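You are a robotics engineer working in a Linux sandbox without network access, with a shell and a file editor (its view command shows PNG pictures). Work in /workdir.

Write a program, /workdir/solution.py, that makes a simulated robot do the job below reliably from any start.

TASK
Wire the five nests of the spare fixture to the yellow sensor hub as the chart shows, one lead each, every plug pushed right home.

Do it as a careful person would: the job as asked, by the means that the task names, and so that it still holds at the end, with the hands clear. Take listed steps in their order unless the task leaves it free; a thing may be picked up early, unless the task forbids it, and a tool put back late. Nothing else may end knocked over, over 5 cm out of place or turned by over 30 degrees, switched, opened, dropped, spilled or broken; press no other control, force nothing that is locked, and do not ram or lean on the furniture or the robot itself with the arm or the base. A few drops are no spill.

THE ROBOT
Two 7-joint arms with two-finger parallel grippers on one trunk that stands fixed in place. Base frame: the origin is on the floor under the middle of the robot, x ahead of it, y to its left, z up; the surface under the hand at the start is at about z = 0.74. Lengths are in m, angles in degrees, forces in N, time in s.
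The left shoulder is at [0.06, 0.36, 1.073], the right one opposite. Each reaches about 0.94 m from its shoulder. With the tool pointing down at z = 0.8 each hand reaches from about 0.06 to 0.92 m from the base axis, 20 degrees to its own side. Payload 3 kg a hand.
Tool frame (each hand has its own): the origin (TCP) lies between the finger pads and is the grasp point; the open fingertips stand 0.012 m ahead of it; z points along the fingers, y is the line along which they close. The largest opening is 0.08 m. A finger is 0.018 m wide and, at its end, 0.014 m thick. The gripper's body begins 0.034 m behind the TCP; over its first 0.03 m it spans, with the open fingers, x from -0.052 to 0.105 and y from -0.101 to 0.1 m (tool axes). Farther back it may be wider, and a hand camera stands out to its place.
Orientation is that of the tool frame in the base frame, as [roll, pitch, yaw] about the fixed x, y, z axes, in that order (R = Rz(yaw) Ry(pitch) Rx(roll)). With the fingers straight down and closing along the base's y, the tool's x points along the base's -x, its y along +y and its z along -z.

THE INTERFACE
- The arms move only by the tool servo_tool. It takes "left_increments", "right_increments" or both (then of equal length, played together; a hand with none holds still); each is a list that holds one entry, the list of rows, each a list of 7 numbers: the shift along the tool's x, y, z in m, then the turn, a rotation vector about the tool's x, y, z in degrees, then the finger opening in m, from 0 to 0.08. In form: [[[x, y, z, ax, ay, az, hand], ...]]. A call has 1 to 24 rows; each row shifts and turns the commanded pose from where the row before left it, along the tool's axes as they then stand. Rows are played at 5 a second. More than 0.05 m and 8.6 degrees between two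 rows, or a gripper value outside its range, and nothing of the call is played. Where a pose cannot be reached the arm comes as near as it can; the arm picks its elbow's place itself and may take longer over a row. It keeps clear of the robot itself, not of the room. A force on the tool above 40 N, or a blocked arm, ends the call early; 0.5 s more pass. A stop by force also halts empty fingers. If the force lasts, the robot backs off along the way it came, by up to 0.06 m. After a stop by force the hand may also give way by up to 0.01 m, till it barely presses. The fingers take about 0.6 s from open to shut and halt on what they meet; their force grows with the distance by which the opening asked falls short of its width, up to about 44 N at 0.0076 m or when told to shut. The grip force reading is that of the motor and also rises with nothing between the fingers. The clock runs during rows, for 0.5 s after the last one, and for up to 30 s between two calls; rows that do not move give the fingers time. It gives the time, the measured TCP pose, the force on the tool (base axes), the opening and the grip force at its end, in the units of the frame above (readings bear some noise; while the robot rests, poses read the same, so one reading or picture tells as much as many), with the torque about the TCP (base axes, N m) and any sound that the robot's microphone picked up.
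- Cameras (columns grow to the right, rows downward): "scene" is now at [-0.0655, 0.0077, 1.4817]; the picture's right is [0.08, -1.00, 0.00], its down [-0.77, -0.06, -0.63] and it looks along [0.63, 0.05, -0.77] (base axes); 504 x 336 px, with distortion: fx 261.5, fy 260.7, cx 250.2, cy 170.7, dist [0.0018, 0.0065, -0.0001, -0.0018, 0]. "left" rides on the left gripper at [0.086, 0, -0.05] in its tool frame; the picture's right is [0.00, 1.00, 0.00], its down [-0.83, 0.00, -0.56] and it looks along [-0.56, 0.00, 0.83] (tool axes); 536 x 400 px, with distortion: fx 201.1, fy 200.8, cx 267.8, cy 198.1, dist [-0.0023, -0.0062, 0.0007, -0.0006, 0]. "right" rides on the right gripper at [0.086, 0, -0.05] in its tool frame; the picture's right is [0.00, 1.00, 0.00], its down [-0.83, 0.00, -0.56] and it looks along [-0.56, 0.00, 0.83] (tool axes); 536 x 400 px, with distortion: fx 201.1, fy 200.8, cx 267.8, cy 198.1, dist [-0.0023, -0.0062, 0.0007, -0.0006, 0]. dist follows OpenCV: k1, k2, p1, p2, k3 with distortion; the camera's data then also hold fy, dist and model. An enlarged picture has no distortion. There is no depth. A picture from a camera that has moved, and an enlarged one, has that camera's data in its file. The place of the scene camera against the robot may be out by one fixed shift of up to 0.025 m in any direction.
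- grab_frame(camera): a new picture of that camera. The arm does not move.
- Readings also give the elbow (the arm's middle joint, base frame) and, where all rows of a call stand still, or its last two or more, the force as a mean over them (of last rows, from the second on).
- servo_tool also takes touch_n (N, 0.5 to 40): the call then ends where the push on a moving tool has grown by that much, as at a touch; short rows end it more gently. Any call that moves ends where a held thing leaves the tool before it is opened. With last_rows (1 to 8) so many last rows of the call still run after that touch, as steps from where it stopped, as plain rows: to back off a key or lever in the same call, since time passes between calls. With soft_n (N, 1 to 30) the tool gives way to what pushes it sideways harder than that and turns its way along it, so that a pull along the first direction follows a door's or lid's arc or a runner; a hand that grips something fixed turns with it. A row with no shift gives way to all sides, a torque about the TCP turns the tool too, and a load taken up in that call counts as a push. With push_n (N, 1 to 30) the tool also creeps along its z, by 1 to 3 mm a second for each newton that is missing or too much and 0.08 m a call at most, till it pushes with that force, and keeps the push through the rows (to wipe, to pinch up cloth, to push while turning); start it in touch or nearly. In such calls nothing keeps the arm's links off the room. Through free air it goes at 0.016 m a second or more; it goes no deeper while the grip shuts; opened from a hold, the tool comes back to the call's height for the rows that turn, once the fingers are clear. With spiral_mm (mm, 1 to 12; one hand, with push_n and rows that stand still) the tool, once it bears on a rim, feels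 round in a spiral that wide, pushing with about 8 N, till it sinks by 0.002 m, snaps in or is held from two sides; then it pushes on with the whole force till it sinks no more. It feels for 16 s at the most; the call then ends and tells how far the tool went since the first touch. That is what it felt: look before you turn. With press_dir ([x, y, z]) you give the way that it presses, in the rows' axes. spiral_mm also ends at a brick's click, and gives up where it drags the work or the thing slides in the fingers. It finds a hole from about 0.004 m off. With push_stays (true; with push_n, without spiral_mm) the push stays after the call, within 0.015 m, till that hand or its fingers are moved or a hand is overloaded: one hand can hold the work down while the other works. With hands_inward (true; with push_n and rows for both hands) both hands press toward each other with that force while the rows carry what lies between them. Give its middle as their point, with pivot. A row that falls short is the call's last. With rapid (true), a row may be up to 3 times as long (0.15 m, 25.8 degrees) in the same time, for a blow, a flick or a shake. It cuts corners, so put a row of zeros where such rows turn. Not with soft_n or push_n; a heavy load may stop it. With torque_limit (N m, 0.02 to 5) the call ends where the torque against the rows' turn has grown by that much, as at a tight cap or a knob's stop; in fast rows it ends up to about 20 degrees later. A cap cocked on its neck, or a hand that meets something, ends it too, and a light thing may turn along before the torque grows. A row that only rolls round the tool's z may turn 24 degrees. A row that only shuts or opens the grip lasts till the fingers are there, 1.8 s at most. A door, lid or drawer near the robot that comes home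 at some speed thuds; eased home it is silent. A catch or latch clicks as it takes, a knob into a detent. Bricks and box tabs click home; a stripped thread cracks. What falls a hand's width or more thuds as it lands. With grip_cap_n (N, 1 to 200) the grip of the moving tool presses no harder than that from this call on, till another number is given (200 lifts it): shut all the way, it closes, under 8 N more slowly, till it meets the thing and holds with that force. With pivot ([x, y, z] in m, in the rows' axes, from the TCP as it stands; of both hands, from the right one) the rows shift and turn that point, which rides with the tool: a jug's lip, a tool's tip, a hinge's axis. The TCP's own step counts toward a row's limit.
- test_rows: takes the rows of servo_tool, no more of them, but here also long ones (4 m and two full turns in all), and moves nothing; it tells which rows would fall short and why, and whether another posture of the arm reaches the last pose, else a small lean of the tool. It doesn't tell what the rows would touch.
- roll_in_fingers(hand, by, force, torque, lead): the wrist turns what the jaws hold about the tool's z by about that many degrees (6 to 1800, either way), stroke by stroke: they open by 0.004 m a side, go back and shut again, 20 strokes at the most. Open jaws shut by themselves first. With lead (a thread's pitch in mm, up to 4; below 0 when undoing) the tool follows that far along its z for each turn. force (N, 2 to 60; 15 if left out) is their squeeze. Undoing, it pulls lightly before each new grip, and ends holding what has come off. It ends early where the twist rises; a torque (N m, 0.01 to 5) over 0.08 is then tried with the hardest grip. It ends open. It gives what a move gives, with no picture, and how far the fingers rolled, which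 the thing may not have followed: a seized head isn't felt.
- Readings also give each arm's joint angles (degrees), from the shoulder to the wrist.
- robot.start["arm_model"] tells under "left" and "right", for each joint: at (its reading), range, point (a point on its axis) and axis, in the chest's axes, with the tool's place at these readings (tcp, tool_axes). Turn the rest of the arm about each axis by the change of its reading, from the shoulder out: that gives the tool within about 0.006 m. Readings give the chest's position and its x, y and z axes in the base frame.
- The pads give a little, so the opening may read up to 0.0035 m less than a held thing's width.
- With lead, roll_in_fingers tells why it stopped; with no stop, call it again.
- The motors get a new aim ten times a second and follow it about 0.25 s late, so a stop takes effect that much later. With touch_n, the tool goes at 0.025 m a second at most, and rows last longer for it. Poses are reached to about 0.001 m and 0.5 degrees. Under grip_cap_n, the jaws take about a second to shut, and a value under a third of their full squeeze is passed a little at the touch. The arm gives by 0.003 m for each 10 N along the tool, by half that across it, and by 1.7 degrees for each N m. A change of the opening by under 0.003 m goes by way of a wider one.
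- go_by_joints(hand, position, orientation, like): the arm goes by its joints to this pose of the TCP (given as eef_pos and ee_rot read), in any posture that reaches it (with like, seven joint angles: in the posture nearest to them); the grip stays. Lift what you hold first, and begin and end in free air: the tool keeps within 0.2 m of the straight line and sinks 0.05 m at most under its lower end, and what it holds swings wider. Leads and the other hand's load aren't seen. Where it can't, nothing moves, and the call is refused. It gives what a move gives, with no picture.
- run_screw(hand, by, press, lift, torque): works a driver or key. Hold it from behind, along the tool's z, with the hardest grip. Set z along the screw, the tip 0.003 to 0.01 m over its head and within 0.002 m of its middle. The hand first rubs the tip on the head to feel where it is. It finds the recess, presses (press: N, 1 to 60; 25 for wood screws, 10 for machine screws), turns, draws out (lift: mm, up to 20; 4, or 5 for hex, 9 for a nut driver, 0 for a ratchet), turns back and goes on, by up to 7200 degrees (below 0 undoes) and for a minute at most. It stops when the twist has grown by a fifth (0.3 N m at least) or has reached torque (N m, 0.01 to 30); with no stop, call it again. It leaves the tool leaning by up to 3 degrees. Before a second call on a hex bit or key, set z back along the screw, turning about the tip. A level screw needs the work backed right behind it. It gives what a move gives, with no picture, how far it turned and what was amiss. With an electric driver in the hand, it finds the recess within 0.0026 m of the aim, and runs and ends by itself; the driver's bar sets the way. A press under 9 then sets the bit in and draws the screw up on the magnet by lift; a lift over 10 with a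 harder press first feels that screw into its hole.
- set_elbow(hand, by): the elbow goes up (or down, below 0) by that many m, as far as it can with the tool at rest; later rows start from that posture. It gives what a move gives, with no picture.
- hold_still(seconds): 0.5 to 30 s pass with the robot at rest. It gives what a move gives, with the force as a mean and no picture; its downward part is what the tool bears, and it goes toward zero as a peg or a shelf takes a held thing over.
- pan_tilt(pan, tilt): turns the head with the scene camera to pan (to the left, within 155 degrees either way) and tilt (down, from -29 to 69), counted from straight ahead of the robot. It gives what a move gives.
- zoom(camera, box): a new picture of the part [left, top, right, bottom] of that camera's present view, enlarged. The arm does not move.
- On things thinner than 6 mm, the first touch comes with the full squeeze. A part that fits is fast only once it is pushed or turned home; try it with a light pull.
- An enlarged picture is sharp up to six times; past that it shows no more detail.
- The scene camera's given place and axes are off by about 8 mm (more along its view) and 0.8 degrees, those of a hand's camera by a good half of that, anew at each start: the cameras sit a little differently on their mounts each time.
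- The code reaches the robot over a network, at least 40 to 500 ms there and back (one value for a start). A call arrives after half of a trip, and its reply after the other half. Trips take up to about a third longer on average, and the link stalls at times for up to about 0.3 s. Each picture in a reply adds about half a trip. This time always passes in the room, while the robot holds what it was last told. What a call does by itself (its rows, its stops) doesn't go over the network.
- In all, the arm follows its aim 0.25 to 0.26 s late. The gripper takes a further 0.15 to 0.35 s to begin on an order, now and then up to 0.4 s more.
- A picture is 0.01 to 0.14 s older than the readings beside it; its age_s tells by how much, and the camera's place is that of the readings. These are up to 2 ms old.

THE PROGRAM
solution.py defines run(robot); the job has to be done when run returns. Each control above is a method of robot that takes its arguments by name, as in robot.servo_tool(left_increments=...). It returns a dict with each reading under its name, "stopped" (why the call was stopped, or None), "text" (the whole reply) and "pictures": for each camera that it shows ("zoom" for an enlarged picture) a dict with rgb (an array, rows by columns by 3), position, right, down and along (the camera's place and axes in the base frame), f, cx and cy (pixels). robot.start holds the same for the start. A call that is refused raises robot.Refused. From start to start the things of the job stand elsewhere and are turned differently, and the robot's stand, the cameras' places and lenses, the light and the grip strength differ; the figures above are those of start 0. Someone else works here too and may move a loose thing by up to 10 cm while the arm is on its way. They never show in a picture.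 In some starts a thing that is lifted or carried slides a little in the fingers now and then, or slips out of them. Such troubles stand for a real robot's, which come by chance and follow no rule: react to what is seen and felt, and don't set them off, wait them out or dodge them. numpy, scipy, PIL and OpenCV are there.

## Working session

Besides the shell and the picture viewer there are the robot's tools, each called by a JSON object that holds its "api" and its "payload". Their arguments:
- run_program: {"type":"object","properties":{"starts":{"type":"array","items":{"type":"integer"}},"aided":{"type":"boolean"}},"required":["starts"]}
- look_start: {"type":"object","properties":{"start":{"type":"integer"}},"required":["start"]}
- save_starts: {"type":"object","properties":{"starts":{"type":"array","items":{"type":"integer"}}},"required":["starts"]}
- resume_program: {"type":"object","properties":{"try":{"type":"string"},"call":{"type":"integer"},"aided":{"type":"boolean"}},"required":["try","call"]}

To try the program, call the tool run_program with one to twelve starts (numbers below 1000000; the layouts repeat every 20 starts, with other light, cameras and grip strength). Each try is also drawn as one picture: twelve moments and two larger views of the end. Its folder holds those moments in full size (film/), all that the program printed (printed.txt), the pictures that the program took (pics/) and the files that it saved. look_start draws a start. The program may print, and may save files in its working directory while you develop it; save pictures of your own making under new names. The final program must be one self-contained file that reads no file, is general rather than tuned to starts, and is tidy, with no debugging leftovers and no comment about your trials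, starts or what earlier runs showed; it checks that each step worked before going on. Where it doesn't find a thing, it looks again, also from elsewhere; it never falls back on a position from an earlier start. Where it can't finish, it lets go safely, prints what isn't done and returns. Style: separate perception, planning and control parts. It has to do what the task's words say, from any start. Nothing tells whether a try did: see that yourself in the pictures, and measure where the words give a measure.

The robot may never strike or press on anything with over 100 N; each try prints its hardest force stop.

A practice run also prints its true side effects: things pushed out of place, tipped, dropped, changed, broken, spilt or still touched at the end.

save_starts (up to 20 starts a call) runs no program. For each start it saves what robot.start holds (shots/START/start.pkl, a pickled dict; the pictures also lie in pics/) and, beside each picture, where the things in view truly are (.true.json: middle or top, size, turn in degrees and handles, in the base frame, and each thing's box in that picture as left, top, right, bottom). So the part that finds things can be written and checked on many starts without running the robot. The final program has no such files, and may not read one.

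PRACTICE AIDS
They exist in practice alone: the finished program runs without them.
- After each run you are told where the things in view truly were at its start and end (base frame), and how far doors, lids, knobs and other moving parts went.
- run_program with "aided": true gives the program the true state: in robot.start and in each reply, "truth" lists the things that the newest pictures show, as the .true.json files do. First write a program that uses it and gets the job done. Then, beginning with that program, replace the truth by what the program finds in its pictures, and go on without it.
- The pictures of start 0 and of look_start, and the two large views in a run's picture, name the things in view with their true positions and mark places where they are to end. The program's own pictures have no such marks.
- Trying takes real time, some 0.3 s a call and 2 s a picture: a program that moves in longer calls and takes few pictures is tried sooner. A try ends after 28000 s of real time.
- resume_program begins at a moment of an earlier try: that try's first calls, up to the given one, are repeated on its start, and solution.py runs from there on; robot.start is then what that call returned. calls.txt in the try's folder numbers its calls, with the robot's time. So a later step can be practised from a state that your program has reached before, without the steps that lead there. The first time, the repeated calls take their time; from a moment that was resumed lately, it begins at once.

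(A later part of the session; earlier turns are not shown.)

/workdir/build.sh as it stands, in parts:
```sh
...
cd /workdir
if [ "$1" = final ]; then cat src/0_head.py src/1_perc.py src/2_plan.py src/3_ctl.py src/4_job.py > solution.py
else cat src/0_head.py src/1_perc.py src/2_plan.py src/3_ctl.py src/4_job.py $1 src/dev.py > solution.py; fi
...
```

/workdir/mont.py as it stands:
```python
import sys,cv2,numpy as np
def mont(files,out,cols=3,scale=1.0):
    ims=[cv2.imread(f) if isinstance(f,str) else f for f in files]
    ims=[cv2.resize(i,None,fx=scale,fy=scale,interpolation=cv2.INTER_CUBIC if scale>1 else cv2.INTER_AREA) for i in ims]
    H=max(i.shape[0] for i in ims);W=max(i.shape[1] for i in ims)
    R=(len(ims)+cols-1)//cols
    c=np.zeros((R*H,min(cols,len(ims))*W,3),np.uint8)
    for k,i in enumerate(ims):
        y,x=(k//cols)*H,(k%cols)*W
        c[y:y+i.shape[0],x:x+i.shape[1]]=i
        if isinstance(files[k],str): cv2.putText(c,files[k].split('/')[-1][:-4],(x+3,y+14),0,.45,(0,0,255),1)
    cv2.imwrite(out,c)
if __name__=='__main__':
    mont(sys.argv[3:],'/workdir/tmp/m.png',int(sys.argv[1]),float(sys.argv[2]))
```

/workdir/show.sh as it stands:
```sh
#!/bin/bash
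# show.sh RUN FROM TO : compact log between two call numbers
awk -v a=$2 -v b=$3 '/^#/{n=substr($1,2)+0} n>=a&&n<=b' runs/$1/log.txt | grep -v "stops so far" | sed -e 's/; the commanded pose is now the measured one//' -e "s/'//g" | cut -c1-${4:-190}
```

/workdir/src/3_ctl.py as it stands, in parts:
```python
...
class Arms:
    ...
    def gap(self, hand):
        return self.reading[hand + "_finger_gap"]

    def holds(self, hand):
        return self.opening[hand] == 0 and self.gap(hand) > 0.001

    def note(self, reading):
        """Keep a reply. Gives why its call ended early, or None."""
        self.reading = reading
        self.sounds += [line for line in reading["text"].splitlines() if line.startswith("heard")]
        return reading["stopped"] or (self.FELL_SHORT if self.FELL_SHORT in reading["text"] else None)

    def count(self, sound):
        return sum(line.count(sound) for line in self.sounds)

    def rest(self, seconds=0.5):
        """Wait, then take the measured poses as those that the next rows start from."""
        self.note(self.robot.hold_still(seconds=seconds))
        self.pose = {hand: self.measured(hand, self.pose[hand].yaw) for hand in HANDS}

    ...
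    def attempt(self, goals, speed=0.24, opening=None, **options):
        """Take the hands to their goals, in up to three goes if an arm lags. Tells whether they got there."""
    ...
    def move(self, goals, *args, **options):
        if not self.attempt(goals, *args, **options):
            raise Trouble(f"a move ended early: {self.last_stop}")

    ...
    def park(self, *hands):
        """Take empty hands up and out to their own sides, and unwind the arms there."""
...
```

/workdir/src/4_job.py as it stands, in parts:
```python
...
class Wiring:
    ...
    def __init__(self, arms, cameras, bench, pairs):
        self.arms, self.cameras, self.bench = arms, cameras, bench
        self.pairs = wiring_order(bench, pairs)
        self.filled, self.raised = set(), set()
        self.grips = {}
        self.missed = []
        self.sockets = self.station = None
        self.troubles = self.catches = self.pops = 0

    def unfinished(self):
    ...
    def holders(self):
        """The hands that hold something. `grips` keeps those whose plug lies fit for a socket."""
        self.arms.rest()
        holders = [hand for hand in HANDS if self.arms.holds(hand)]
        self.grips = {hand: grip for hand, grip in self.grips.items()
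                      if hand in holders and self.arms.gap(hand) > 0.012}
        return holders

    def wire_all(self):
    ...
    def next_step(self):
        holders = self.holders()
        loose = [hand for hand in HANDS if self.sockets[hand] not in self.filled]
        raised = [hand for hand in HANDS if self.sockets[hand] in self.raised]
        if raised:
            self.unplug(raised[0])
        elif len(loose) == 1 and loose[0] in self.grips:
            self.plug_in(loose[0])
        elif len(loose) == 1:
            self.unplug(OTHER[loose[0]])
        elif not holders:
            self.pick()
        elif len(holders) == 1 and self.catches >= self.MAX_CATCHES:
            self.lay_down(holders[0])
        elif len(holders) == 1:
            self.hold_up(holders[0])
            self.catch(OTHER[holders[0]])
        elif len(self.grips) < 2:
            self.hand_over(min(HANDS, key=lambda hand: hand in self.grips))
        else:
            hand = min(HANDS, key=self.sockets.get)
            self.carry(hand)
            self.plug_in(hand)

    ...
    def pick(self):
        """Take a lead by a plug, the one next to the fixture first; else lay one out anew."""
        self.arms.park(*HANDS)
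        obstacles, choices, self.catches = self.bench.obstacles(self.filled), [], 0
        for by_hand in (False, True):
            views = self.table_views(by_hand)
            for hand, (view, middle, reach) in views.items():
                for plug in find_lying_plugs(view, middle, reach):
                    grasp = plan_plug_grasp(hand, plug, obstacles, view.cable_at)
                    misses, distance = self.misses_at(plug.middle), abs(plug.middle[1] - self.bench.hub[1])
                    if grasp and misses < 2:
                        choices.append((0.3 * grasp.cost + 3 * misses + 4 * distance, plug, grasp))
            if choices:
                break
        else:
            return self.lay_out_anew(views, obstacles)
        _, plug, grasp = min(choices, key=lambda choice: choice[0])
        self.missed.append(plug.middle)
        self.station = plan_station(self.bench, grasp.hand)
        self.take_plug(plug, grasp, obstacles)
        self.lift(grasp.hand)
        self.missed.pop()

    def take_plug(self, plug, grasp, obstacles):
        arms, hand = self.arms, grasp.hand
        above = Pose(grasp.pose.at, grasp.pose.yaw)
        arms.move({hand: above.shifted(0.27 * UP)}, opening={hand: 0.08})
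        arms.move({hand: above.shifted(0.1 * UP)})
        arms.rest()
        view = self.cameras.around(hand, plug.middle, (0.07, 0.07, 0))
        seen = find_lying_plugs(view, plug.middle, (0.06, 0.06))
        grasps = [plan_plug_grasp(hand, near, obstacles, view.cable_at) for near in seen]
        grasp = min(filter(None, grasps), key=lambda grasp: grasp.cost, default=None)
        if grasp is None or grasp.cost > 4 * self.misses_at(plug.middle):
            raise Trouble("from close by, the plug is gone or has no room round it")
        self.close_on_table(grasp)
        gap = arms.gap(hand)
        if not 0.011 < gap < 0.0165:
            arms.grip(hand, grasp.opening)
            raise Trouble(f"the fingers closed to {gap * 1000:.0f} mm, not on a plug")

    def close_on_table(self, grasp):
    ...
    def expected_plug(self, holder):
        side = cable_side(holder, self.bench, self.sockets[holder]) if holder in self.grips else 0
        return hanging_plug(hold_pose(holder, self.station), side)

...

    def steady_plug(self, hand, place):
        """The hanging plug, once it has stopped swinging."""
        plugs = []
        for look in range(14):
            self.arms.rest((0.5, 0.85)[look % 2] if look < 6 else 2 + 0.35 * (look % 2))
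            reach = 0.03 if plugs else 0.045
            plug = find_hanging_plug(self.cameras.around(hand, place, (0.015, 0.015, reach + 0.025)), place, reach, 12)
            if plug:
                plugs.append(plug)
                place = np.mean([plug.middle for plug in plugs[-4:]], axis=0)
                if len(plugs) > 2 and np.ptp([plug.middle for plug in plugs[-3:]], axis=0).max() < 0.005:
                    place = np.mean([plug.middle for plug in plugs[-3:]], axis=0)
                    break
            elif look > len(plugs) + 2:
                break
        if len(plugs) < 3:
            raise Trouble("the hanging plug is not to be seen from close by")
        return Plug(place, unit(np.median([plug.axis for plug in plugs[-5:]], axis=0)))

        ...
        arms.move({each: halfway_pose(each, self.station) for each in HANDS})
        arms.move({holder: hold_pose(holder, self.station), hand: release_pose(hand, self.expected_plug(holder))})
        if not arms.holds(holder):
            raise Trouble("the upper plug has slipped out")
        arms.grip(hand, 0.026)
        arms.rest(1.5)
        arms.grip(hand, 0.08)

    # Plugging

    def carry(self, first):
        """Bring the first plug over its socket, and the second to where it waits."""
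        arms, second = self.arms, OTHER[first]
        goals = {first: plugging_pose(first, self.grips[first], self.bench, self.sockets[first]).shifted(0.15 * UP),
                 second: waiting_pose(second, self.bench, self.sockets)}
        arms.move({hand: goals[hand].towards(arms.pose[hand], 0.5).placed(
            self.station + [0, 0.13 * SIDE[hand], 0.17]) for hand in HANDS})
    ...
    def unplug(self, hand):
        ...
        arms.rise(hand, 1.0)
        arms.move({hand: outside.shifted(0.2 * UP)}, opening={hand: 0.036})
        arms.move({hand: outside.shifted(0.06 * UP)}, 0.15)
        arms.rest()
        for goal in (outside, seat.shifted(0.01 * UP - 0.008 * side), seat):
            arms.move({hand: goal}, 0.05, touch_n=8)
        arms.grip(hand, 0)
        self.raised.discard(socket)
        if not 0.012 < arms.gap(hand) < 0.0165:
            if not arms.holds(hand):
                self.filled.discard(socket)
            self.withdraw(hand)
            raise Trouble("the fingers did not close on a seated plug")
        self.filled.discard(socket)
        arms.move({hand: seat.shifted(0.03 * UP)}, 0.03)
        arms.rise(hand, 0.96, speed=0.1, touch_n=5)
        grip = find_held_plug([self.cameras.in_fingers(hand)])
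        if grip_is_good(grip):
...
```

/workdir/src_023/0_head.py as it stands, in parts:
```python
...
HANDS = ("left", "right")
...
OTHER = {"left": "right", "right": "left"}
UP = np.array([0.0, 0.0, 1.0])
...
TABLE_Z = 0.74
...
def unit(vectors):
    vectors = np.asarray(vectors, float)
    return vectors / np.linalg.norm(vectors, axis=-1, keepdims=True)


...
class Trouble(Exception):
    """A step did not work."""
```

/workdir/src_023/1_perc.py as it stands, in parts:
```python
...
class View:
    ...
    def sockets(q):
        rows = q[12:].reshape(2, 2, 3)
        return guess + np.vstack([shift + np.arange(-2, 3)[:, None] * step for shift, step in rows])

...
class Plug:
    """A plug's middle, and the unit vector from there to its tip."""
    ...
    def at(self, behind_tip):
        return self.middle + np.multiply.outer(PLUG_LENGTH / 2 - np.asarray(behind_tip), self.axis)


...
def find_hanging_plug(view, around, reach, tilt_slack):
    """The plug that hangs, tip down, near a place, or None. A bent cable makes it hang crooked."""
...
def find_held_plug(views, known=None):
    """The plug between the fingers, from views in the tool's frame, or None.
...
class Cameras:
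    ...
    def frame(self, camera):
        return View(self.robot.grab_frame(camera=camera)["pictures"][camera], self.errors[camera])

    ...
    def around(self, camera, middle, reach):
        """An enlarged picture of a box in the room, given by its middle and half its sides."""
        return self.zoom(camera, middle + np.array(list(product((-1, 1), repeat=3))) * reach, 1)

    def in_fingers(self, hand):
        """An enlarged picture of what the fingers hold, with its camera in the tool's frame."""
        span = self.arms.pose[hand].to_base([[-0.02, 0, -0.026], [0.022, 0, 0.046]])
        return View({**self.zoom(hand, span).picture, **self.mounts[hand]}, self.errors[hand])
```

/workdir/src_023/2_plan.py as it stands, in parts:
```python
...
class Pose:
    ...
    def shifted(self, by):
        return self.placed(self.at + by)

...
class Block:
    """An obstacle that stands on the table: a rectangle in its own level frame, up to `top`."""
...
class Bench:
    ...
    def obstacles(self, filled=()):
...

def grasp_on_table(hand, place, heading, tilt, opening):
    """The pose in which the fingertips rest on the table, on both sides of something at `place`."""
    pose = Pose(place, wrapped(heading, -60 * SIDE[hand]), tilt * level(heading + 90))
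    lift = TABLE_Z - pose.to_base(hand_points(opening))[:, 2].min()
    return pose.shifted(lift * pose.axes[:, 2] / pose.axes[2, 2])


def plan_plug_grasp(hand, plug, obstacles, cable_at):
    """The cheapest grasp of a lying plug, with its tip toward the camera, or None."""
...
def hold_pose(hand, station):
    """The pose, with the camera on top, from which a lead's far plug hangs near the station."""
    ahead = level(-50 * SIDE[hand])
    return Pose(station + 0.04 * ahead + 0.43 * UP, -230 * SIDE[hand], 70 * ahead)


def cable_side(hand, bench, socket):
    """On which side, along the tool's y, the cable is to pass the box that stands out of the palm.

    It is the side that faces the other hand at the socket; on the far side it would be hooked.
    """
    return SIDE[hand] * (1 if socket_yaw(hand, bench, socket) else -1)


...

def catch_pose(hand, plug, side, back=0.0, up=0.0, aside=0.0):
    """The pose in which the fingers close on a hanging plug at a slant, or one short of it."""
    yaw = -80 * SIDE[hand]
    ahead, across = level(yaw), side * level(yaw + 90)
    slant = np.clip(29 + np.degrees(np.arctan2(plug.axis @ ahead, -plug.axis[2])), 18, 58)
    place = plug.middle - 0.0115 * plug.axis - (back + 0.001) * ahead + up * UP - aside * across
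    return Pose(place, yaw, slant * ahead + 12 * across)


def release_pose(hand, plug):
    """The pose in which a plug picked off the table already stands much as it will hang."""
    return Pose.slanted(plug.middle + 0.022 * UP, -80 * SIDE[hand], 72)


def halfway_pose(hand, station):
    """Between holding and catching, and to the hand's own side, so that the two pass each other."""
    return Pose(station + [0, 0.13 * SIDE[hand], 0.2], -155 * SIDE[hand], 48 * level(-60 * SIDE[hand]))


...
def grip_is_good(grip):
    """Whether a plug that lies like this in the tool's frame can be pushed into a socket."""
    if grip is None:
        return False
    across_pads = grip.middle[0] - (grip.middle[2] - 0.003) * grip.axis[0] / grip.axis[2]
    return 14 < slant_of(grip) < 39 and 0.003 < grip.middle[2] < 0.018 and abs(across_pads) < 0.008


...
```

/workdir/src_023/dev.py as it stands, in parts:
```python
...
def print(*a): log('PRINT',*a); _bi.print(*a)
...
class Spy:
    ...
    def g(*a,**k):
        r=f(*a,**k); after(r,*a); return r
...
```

```bash
cd /workdir && grep -h "HANG" runs/02[0-3]_*/log.txt | grep exp | python3 -c "
import sys,re,numpy as np
D=[]
for l in sys.stdin:
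    m=re.search(r'HANG \d+ (\[.*?\]) err(\[.*?\]).*exp(\[.*?\])',l)
    if m:
        a,e,x=[np.array(eval(g)) for g in m.groups()]; D.append((*(a-x),np.linalg.norm(e)))
D=np.array(D); g=D[:,3]<25
print(len(D),g.sum()); print(np.percentile(D[g,:3],[0,1,5,25,50,75,95,99,100],axis=0).round()); print(D[~g].round())
"; grep -h "HANG [0-9]* None" runs/02[0-3]_*/log.txt | wc -l
```

```text
376 355
[[-27. -50. -57.]
 [-21. -34. -54.]
 [ -6. -22. -43.]
 [ -2.  -9. -11.]
 [  4.   2.   2.]
 [ 11.  10.   6.]
 [ 35.  23.  18.]
 [ 46.  35.  80.]
 [ 54. 118.  90.]]
[[  6.  31.  11.  37.]
 [ 16.  63. -62.  76.]
 [ 35.  76.  46.  85.]
 [  9.  29.   0.  25.]
 [  3. -18. -17.  30.]
 [ 28.  16. -37.  25.]
 [ 31.  16. -40.  26.]
 [ 34.  19. -39.  26.]
 [ -1.  20. -38.  31.]
 [ 30.  20. -34.  36.]
 [ 34.  20. -43.  26.]
 [ 35.   5. -37.  49.]
 [ 93. -19. -40.  56.]
 [  8. -12. -27.  26.]
 [ 15.  31.  85.  29.]
 [ 35.  44.  93.  39.]
 [ 38.  51.  94.  46.]
 [ -0.  -3. -56. 164.]
 [  1.  14. -48. 156.]
 [  1.   5. -53. 158.]
 [ 18. -29. -46.  26.]]
85
```

```bash
cd /workdir && ./show.sh 023_start76 630 692 150 | grep -v "^#.*steady" ; ./show.sh 023_start76 772 804 150; python3 mont.py 4 0.6 runs/023_start76/p/{0639,0644,0673,0690,0781,0786,0798,0803}*.png
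```

```text
#630 t1370.4 catch/glide  L14 [501,-157,1025] F[0,-1,-1] g79.9 J[67,20,-25,105,48,49,-65]
 HANG 0632 [484.8, -272.2, 999.7] err[0.9, -10.3, -3.3] ax[0.1, -0.13] exp[501.8, -279.4, 974.4] 
#633 t1374.1 catch/glide  L3 [494,-197,1027] F[0,-1,0] g79.9 J[68,24,-23,99,48,48,-61]
 HANG 0635 [485.1, -260.2, 1003.0] err[1.2, 1.4, 0.1] ax[0.1, -0.37] 
 HANG 0637 [485.2, -259.8, 1003.1] err[1.3, 1.8, 0.2] ax[0.1, -0.38] 
 HANG 0639 [485.1, -259.6, 1003.1] err[1.2, 2.0, 0.2] ax[0.1, -0.37] 
#640 t1381.8 catch/glide  L8 [505,-250,1014] F[0,-1,-1] g79.9 J[62,29,-14,97,81,38,-89]
#641 t1384.7 catch/glide  L8 [484,-255,1014] F[0,0,1] g31.7 J[63,27,-13,99,82,36,-89]
#642 t1386.4 catch/grip  L3 [484,-255,1014] F[0,0,0] g13.3 J[63,27,-13,99,82,36,-89]
 HELD 0644 left [0.6, 1.4, 21.5] slant 26.3 tilt 27 true [1.8, 0.5, 21.7] tilt 26
#645 t1390.5 catch/grip  L3 [484,-255,1014] F[1,0,0] g80.1 J[63,27,-13,99,82,36,-89]
PRINT nest 5 to hub C: the caught plug does not lie well in the fingers
#647 t1393.7 catch/glide  L6 [501,-158,1026] F[0,-1,0] g80.1 J[65,20,-22,105,47,48,-65]
 HANG 0649 [485.3, -272.6, 998.5] err[0.4, -8.6, -4.5] ax[0.12, -0.03] exp[501.8, -279.4, 974.4] 
#650 t1397.3 catch/glide  L3 [494,-198,1025] F[0,0,0] g80.1 J[68,24,-23,99,49,48,-62]
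 HANG 0652 [485.4, -252.8, 1001.3] err[0.5, 11.5, -1.7] ax[0.1, 0.25] 
 HANG 0654 [485.5, -249.8, 1000.2] err[0.6, 14.1, -2.8] ax[0.11, -0.13] 
 HANG 0656 [485.3, -261.6, 1003.2] err[0.4, 2.0, 0.3] ax[0.1, -0.4] 
 HANG 0658 [485.7, -268.0, 999.1] err[0.8, -3.9, -3.9] ax[0.13, 0.1] 
 HANG 0660 [485.3, -261.3, 1003.2] err[0.4, 2.3, 0.3] ax[0.1, -0.41] 
 HANG 0662 [485.3, -252.7, 1001.3] err[0.4, 11.5, -1.6] ax[0.1, 0.25] 
 HANG 0664 [485.3, -261.9, 1002.9] err[0.4, 1.7, -0.0] ax[0.1, -0.41] 
 HANG 0666 [485.3, -261.7, 1003.1] err[0.4, 1.9, 0.2] ax[0.1, -0.41] 
 HANG 0668 [485.3, -261.7, 1002.9] err[0.4, 1.9, -0.0] ax[0.1, -0.41] 
#669 t1420.8 catch/glide  L8 [505,-252,1012] F[0,0,-1] g80.1 J[59,29,-11,97,83,37,-92]
#670 t1423.9 catch/glide  L8 [484,-255,1013] F[0,0,0] g32.3 J[61,27,-9,100,84,35,-93]
#671 t1425.6 catch/grip  L3 [484,-256,1013] F[0,0,0] g13.5 J[61,27,-9,100,84,35,-93]
 HELD 0673 left [1.0, 1.1, 20.3] slant 26.9 tilt 28 true [1.7, 0.4, 21.2] tilt 27
#674 t1429.5 catch/grip  L3 [484,-256,1013] F[0,0,0] g79.8 J[60,27,-9,100,84,35,-93]
PRINT nest 5 to hub C: the caught plug does not lie well in the fingers
#676 t1432.7 catch/glide  L6 [501,-157,1026] F[-1,0,0] g79.8 J[65,19,-22,105,48,48,-65]
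 HANG 0678 [485.1, -275.5, 998.8] err[0.2, -13.6, -4.2] ax[0.11, -0.12] exp[501.8, -279.4, 974.4] 
#679 t1436.4 catch/glide  L4 [494,-201,1026] F[1,0,0] g79.8 J[66,24,-21,99,47,48,-61]
 HANG 0681 [485.3, -259.9, 1003.0] err[0.4, 1.7, 0.1] ax[0.1, -0.4] 
 HANG 0683 [485.3, -259.9, 1003.1] err[0.4, 1.7, 0.2] ax[0.1, -0.4] 
 HANG 0685 [485.3, -260.0, 1003.0] err[0.4, 1.6, 0.1] ax[0.1, -0.4] 
#686 t1444.0 catch/glide  L7 [507,-252,1012] F[0,1,-1] g79.8 J[59,29,-10,97,83,37,-92]
#687 t1447.0 catch/glide  L8 [484,-255,1011] F[0,0,0] g31.8 J[60,27,-9,100,84,34,-93]
#688 t1448.7 catch/grip  L3 [485,-255,1011] F[0,-1,-1] g13.9 J[60,27,-9,100,84,35,-93]
 HELD 0690 left [0.9, 0.9, 16.7] slant 27.8 tilt 28 true [1.4, 0.4, 16.9] tilt 27
#692 t1457.0 hand_over/glide  L23 [485,-172,1212] F[0,0,0] g13.8 J[68,1,-16,115,21,17,-120] R23 [484,-432,1210] F[0,1,0] g13.7 J[-129,65,123,137,-12,5
#772 t1635.0 catch/glide  L11 [433,-200,1107] F[0,1,0] g80.2 J[63,11,-12,105,36,48,-49]
 HANG 0774 [479.6, -307.1, 1032.2] err[1.2, -4.1, -1.7] ax[-0.44, 0.02] exp[433.8, -323.0, 1055.5] 
#775 t1639.3 catch/glide  L6 [489,-235,1058] F[1,0,0] g80.2 J[59,25,-11,92,39,49,-52]
 HANG 0777 [479.0, -303.0, 1034.0] err[0.6, -0.0, 0.0] ax[-0.4, -0.07] 
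 HANG 0779 [479.0, -302.6, 1034.0] err[0.6, 0.3, 0.1] ax[-0.4, -0.07] 
 HANG 0781 [479.0, -302.5, 1034.0] err[0.6, 0.5, 0.1] ax[-0.4, -0.08] 
#782 t1647.3 catch/glide  L9 [504,-296,1045] F[0,-1,-1] g80.2 J[60,37,-11,75,39,53,-48]
#783 t1650.2 catch/glide  L8 [483,-299,1045] F[1,-1,-1] g31.8 J[61,35,-11,79,39,50,-47]
#784 t1651.9 catch/grip  L3 [483,-299,1045] F[0,0,0] g13.7 J[61,35,-11,79,39,50,-47]
 HELD 0786 left [5.8, 0.4, 20.8] slant 29.1 tilt 12 true [5.3, -0.4, 21.8] tilt 13
#787 t1655.9 catch/grip  L3 [483,-299,1045] F[1,0,0] g79.8 J[61,35,-11,79,39,50,-47]
PRINT nest 5 to hub C: the caught plug does not lie well in the fingers
#789 t1659.0 catch/glide  L6 [433,-201,1107] F[1,1,1] g79.8 J[63,11,-11,105,36,48,-49]
 HANG 0791 [477.9, -307.1, 1029.7] err[1.5, -3.1, -2.2] ax[-0.41, 0.03] exp[433.8, -323.0, 1055.5] 
#792 t1663.3 catch/glide  L6 [488,-233,1056] F[0,-1,0] g79.8 J[61,25,-13,92,40,49,-53]
 HANG 0794 [477.4, -303.6, 1031.7] err[1.0, 0.3, -0.2] ax[-0.38, -0.06] 
 HANG 0796 [477.4, -303.1, 1031.9] err[1.0, 0.8, -0.0] ax[-0.38, -0.07] 
 HANG 0798 [477.4, -303.1, 1031.9] err[1.0, 0.8, -0.0] ax[-0.38, -0.07] 
#799 t1671.2 catch/glide  L9 [503,-297,1042] F[-1,0,0] g79.8 J[60,37,-11,75,39,52,-48]
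#800 t1674.3 catch/glide  L8 [482,-302,1042] F[0,0,0] g31.5 J[61,35,-10,79,39,50,-47]
#801 t1676.1 catch/grip  L3 [482,-301,1042] F[1,0,0] g14.1 J[61,35,-10,79,39,50,-47]
 HELD 0803 left [4.4, 1.1, 18.6] slant 30.0 tilt 10 true [3.6, 0.2, 19.0] tilt 11
```

View /workdir/tmp/m.png

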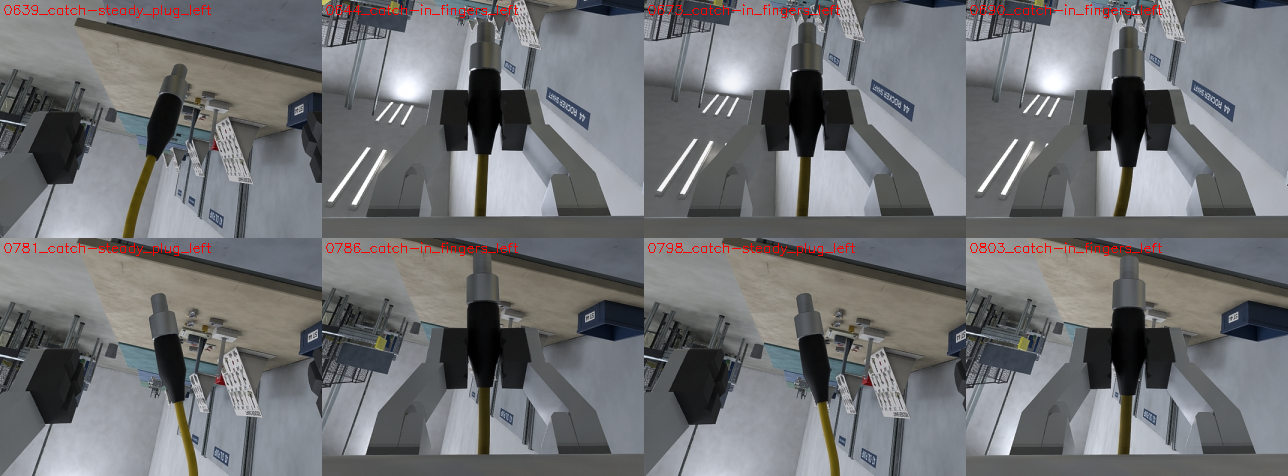

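```bash
cd /workdir && python3 - <<'EOF'
def sub(f,a,b):
    s=open(f).read(); assert s.count(a)==1,(f,a,s.count(a)); open(f,'w').write(s.replace(a,b))
C,J,P='src/3_ctl.py','src/4_job.py','src/2_plan.py'
sub(P,'''def catch_pose(hand, plug, side, back=0.0, up=0.0, aside=0.0):
    """The pose in which the fingers close on a hanging plug at a slant, or one short of it."""
''','''def catch_pose(hand, plug, side, back=0.0, up=0.0, aside=0.0):
    """The pose in which the fingers close on a hanging plug at a slant, or one short of it.

    A crooked plug gives way as the hand comes, so it is taken a little nearer to its tip.
    """
''')
sub(P,'''    place = plug.middle - 0.0115 * plug.axis - (back + 0.001) * ahead + up * UP - aside * across
''','''    body = plug.at(0.0405 - 0.008 * np.linalg.norm(plug.axis[:2]))
    place = body - (back + 0.001) * ahead + up * UP - aside * across
''')
sub(P,'''def grasp_on_table(hand,''','''def lying_block(plug):
    return Block(plug.middle, unit(plug.axis * [1, 1, 0]), (-0.02, 0.026), (-0.004, 0.004), TABLE_Z + 0.011)


def grasp_on_table(hand,''')
sub(J,'''        grasps = [plan_plug_grasp(hand, near, obstacles, view.cable_at) for near in seen]
''','''        grasps = [plan_plug_grasp(hand, near, obstacles + [lying_block(other) for other in seen if other is not near],
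                                  view.cable_at) for near in seen]
''')
sub(J,'''        self.troubles = self.catches = self.pops = 0
''','''        self.troubles = self.catches = self.pops = self.shortfall = 0
''')
sub(J,'''        elif len(holders) == 1 and self.catches >= self.MAX_CATCHES:
''','''        elif len(holders) == 1 and (self.catches >= self.MAX_CATCHES or not self.arms.holds_plug(holders[0])):
''')
sub(J,'''            self.hand_over(min(HANDS, key=lambda hand: hand in self.grips))
''','''            self.hand_over(min(HANDS, key=lambda hand: (hand in self.grips, self.arms.gap(hand))))
''')
sub(J,'''        holders = [hand for hand in HANDS if self.arms.holds(hand)]
        self.grips = {hand: grip for hand, grip in self.grips.items()
                      if hand in holders and self.arms.gap(hand) > 0.012}
        return holders
''','''        self.grips = {hand: grip for hand, grip in self.grips.items() if self.arms.holds_plug(hand)}
        return [hand for hand in HANDS if self.arms.holds(hand)]
''')
sub(C,'''    def note(self, reading):''','''    def holds_plug(self, hand):
        """Whether the fingers are shut on a plug's body, rather than on its tail or the cable."""
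        return self.holds(hand) and 0.0115 < self.gap(hand) < 0.0165

    def note(self, reading):''')
sub(J,'''        obstacles, choices, self.catches = self.bench.obstacles(self.filled), [], 0
''','''        obstacles, choices = self.bench.obstacles(self.filled), []
        self.catches = self.shortfall = 0
''')
sub(J,'''        gap = arms.gap(hand)
        if not 0.011 < gap < 0.0165:
            arms.grip(hand, grasp.opening)
            raise Trouble(f"the fingers closed to {gap * 1000:.0f} mm, not on a plug")
''','''        if not arms.holds_plug(hand):
            arms.grip(hand, grasp.opening)
            raise Trouble("the fingers did not close on a lying plug")
''')
sub(J,'''        if not 0.012 < arms.gap(hand) < 0.0165:
            if not arms.holds(hand):''','''        if not arms.holds_plug(hand):
            if not arms.holds(hand):''')
a=open(J).read()
i=a.index('    def steady_plug('); j=a.index('    # Plugging')
a=a[:i]+'''    def sight_plug(self, hand, side):
        """Roughly where the far plug hangs. A loop in the cable makes it hang higher."""
        usual = self.expected_plug(OTHER[hand]).middle
        looks = [(self.shortfall, 0.12, 0.04, 0.02), (0.09, 0.12, 0.04, 0.02), (0, 0.16, 0.02, -0.04),
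                 (0.09, 0.16, 0.02, -0.04), (0, 0.16, 0.1, 0.07), (0.17, 0.14, 0.04, 0.02)]
        for higher, *offsets in np.roll(looks, 1 - self.catches, axis=0):
            place = usual + higher * UP
            self.arms.move({hand: catch_pose(hand, Plug(place, -UP), side, *offsets)}, opening={hand: 0.08})
            self.arms.rest(1)
            plug = find_hanging_plug(self.cameras.frame(hand), place, 0.09, 2)
            if plug:
                return plug.middle
        raise Trouble("no plug hangs at the station")

    def steady_plug(self, hand, place):
        """The hanging plug, once it has stopped swinging."""
        plugs = []
        for look in range(14):
            self.arms.rest((0.5, 0.85)[look % 2] if look < 6 else 2 + 0.35 * (look % 2))
            reach = 0.03 if plugs else 0.045
            plug = find_hanging_plug(self.cameras.around(hand, place, (0.015, 0.015, reach + 0.025)), place, reach, 12)
            if plug:
                plugs.append(plug)
                place = np.mean([plug.middle for plug in plugs[-4:]], axis=0)
                if len(plugs) > 2 and np.ptp([plug.middle for plug in plugs[-3:]], axis=0).max() < 0.005:
                    place = np.mean([plug.middle for plug in plugs[-3:]], axis=0)
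                    break
            elif look > len(plugs) + 2:
                break
        if len(plugs) < 3 or np.ptp([plug.middle for plug in plugs[-3:]], axis=0).max() > 0.025:
            raise Trouble("from close by, no plug is seen to hang still")
        return Plug(place, unit(np.median([plug.axis for plug in plugs[-5:]], axis=0)))

    def catch(self, hand):
        """Take the hanging plug at a slant, and measure how it lies in the fingers."""
        arms, side = self.arms, cable_side(hand, self.bench, self.sockets[hand])
        if self.catches:
            arms.park(hand)
        self.catches += 1
        place = self.sight_plug(hand, side)
        arms.move({hand: catch_pose(hand, Plug(place, -UP), side, 0.07, 0.015, 0.022)}, 0.15)
        plug = self.steady_plug(hand, place)
        aim = Plug(plug.middle + 0.002 * (self.catches - 1) * plug.axis, plug.axis)
        arms.move({hand: catch_pose(hand, aim, side, aside=0.022)}, 0.08)
        arms.move({hand: catch_pose(hand, aim, side)}, 0.03, opening={hand: 0.032})
        arms.grip(hand, 0)
        arms.rest()
        grip = find_held_plug([self.cameras.in_fingers(hand)])
        if not (arms.holds_plug(hand) and grip_is_good(grip)):
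            arms.grip(hand, 0.08)
            arms.attempt({hand: catch_pose(hand, aim, side, 0.07, 0.015, 0.022)}, 0.08)
            raise Trouble("the caught plug does not lie well in the fingers")
        self.grips[hand], self.catches = grip, 0
        self.shortfall = max(plug.middle[2] - self.expected_plug(OTHER[hand]).middle[2] - 0.025, 0)

    def hand_over(self, hand):
        """Let go of this hand's plug, so that it hangs from the other hand."""
        arms, holder = self.arms, OTHER[hand]
        arms.move({each: halfway_pose(each, self.station) for each in HANDS})
        if holder in self.grips and not arms.holds_plug(holder):
            raise Trouble("the caught plug has slid in the fingers")
        slack = self.shortfall + 0.09 * sum(not arms.holds_plug(each) for each in HANDS)
        release = release_pose(hand, self.expected_plug(holder)).shifted(min(slack, 0.15) * UP)
        arms.move({holder: hold_pose(holder, self.station), hand: release})
        if not arms.holds(holder):
            raise Trouble("the upper plug has slipped out")
        arms.grip(hand, 0.026)
        arms.rest(1.5)
        arms.grip(hand, 0.08)

'''+a[j:]
open(J,'w').write(a)
EOF
./build.sh && grep -h "close_on_table/grip\|catch/grip\|unplug/grip" runs/02[0-3]_*/log.txt | grep -o " g[0-9.]*" | sed 's/ g//' | awk '$1<20{printf "%d\n",$1*2}' | sort -n | uniq -c | awk '{printf "%.1f:%d ",$2/2,$1}'; echo; grep -h "lift/glide\|hold_up/glide" runs/02[0-3]_*/log.txt | grep -o " g[0-9.]*" | sed 's/ g//' | awk '$1<20{printf "%d\n",$1*2}' | sort -n | uniq -c | awk '{printf "%.1f:%d ",$2/2,$1}'
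```

```text
0.0:17 2.0:1 2.5:13 3.0:30 3.5:13 13.0:19 13.5:207 14.0:237 14.5:11 
0.0:1 2.0:3 2.5:39 3.0:93 3.5:26 13.0:67 13.5:422 14.0:68 
```

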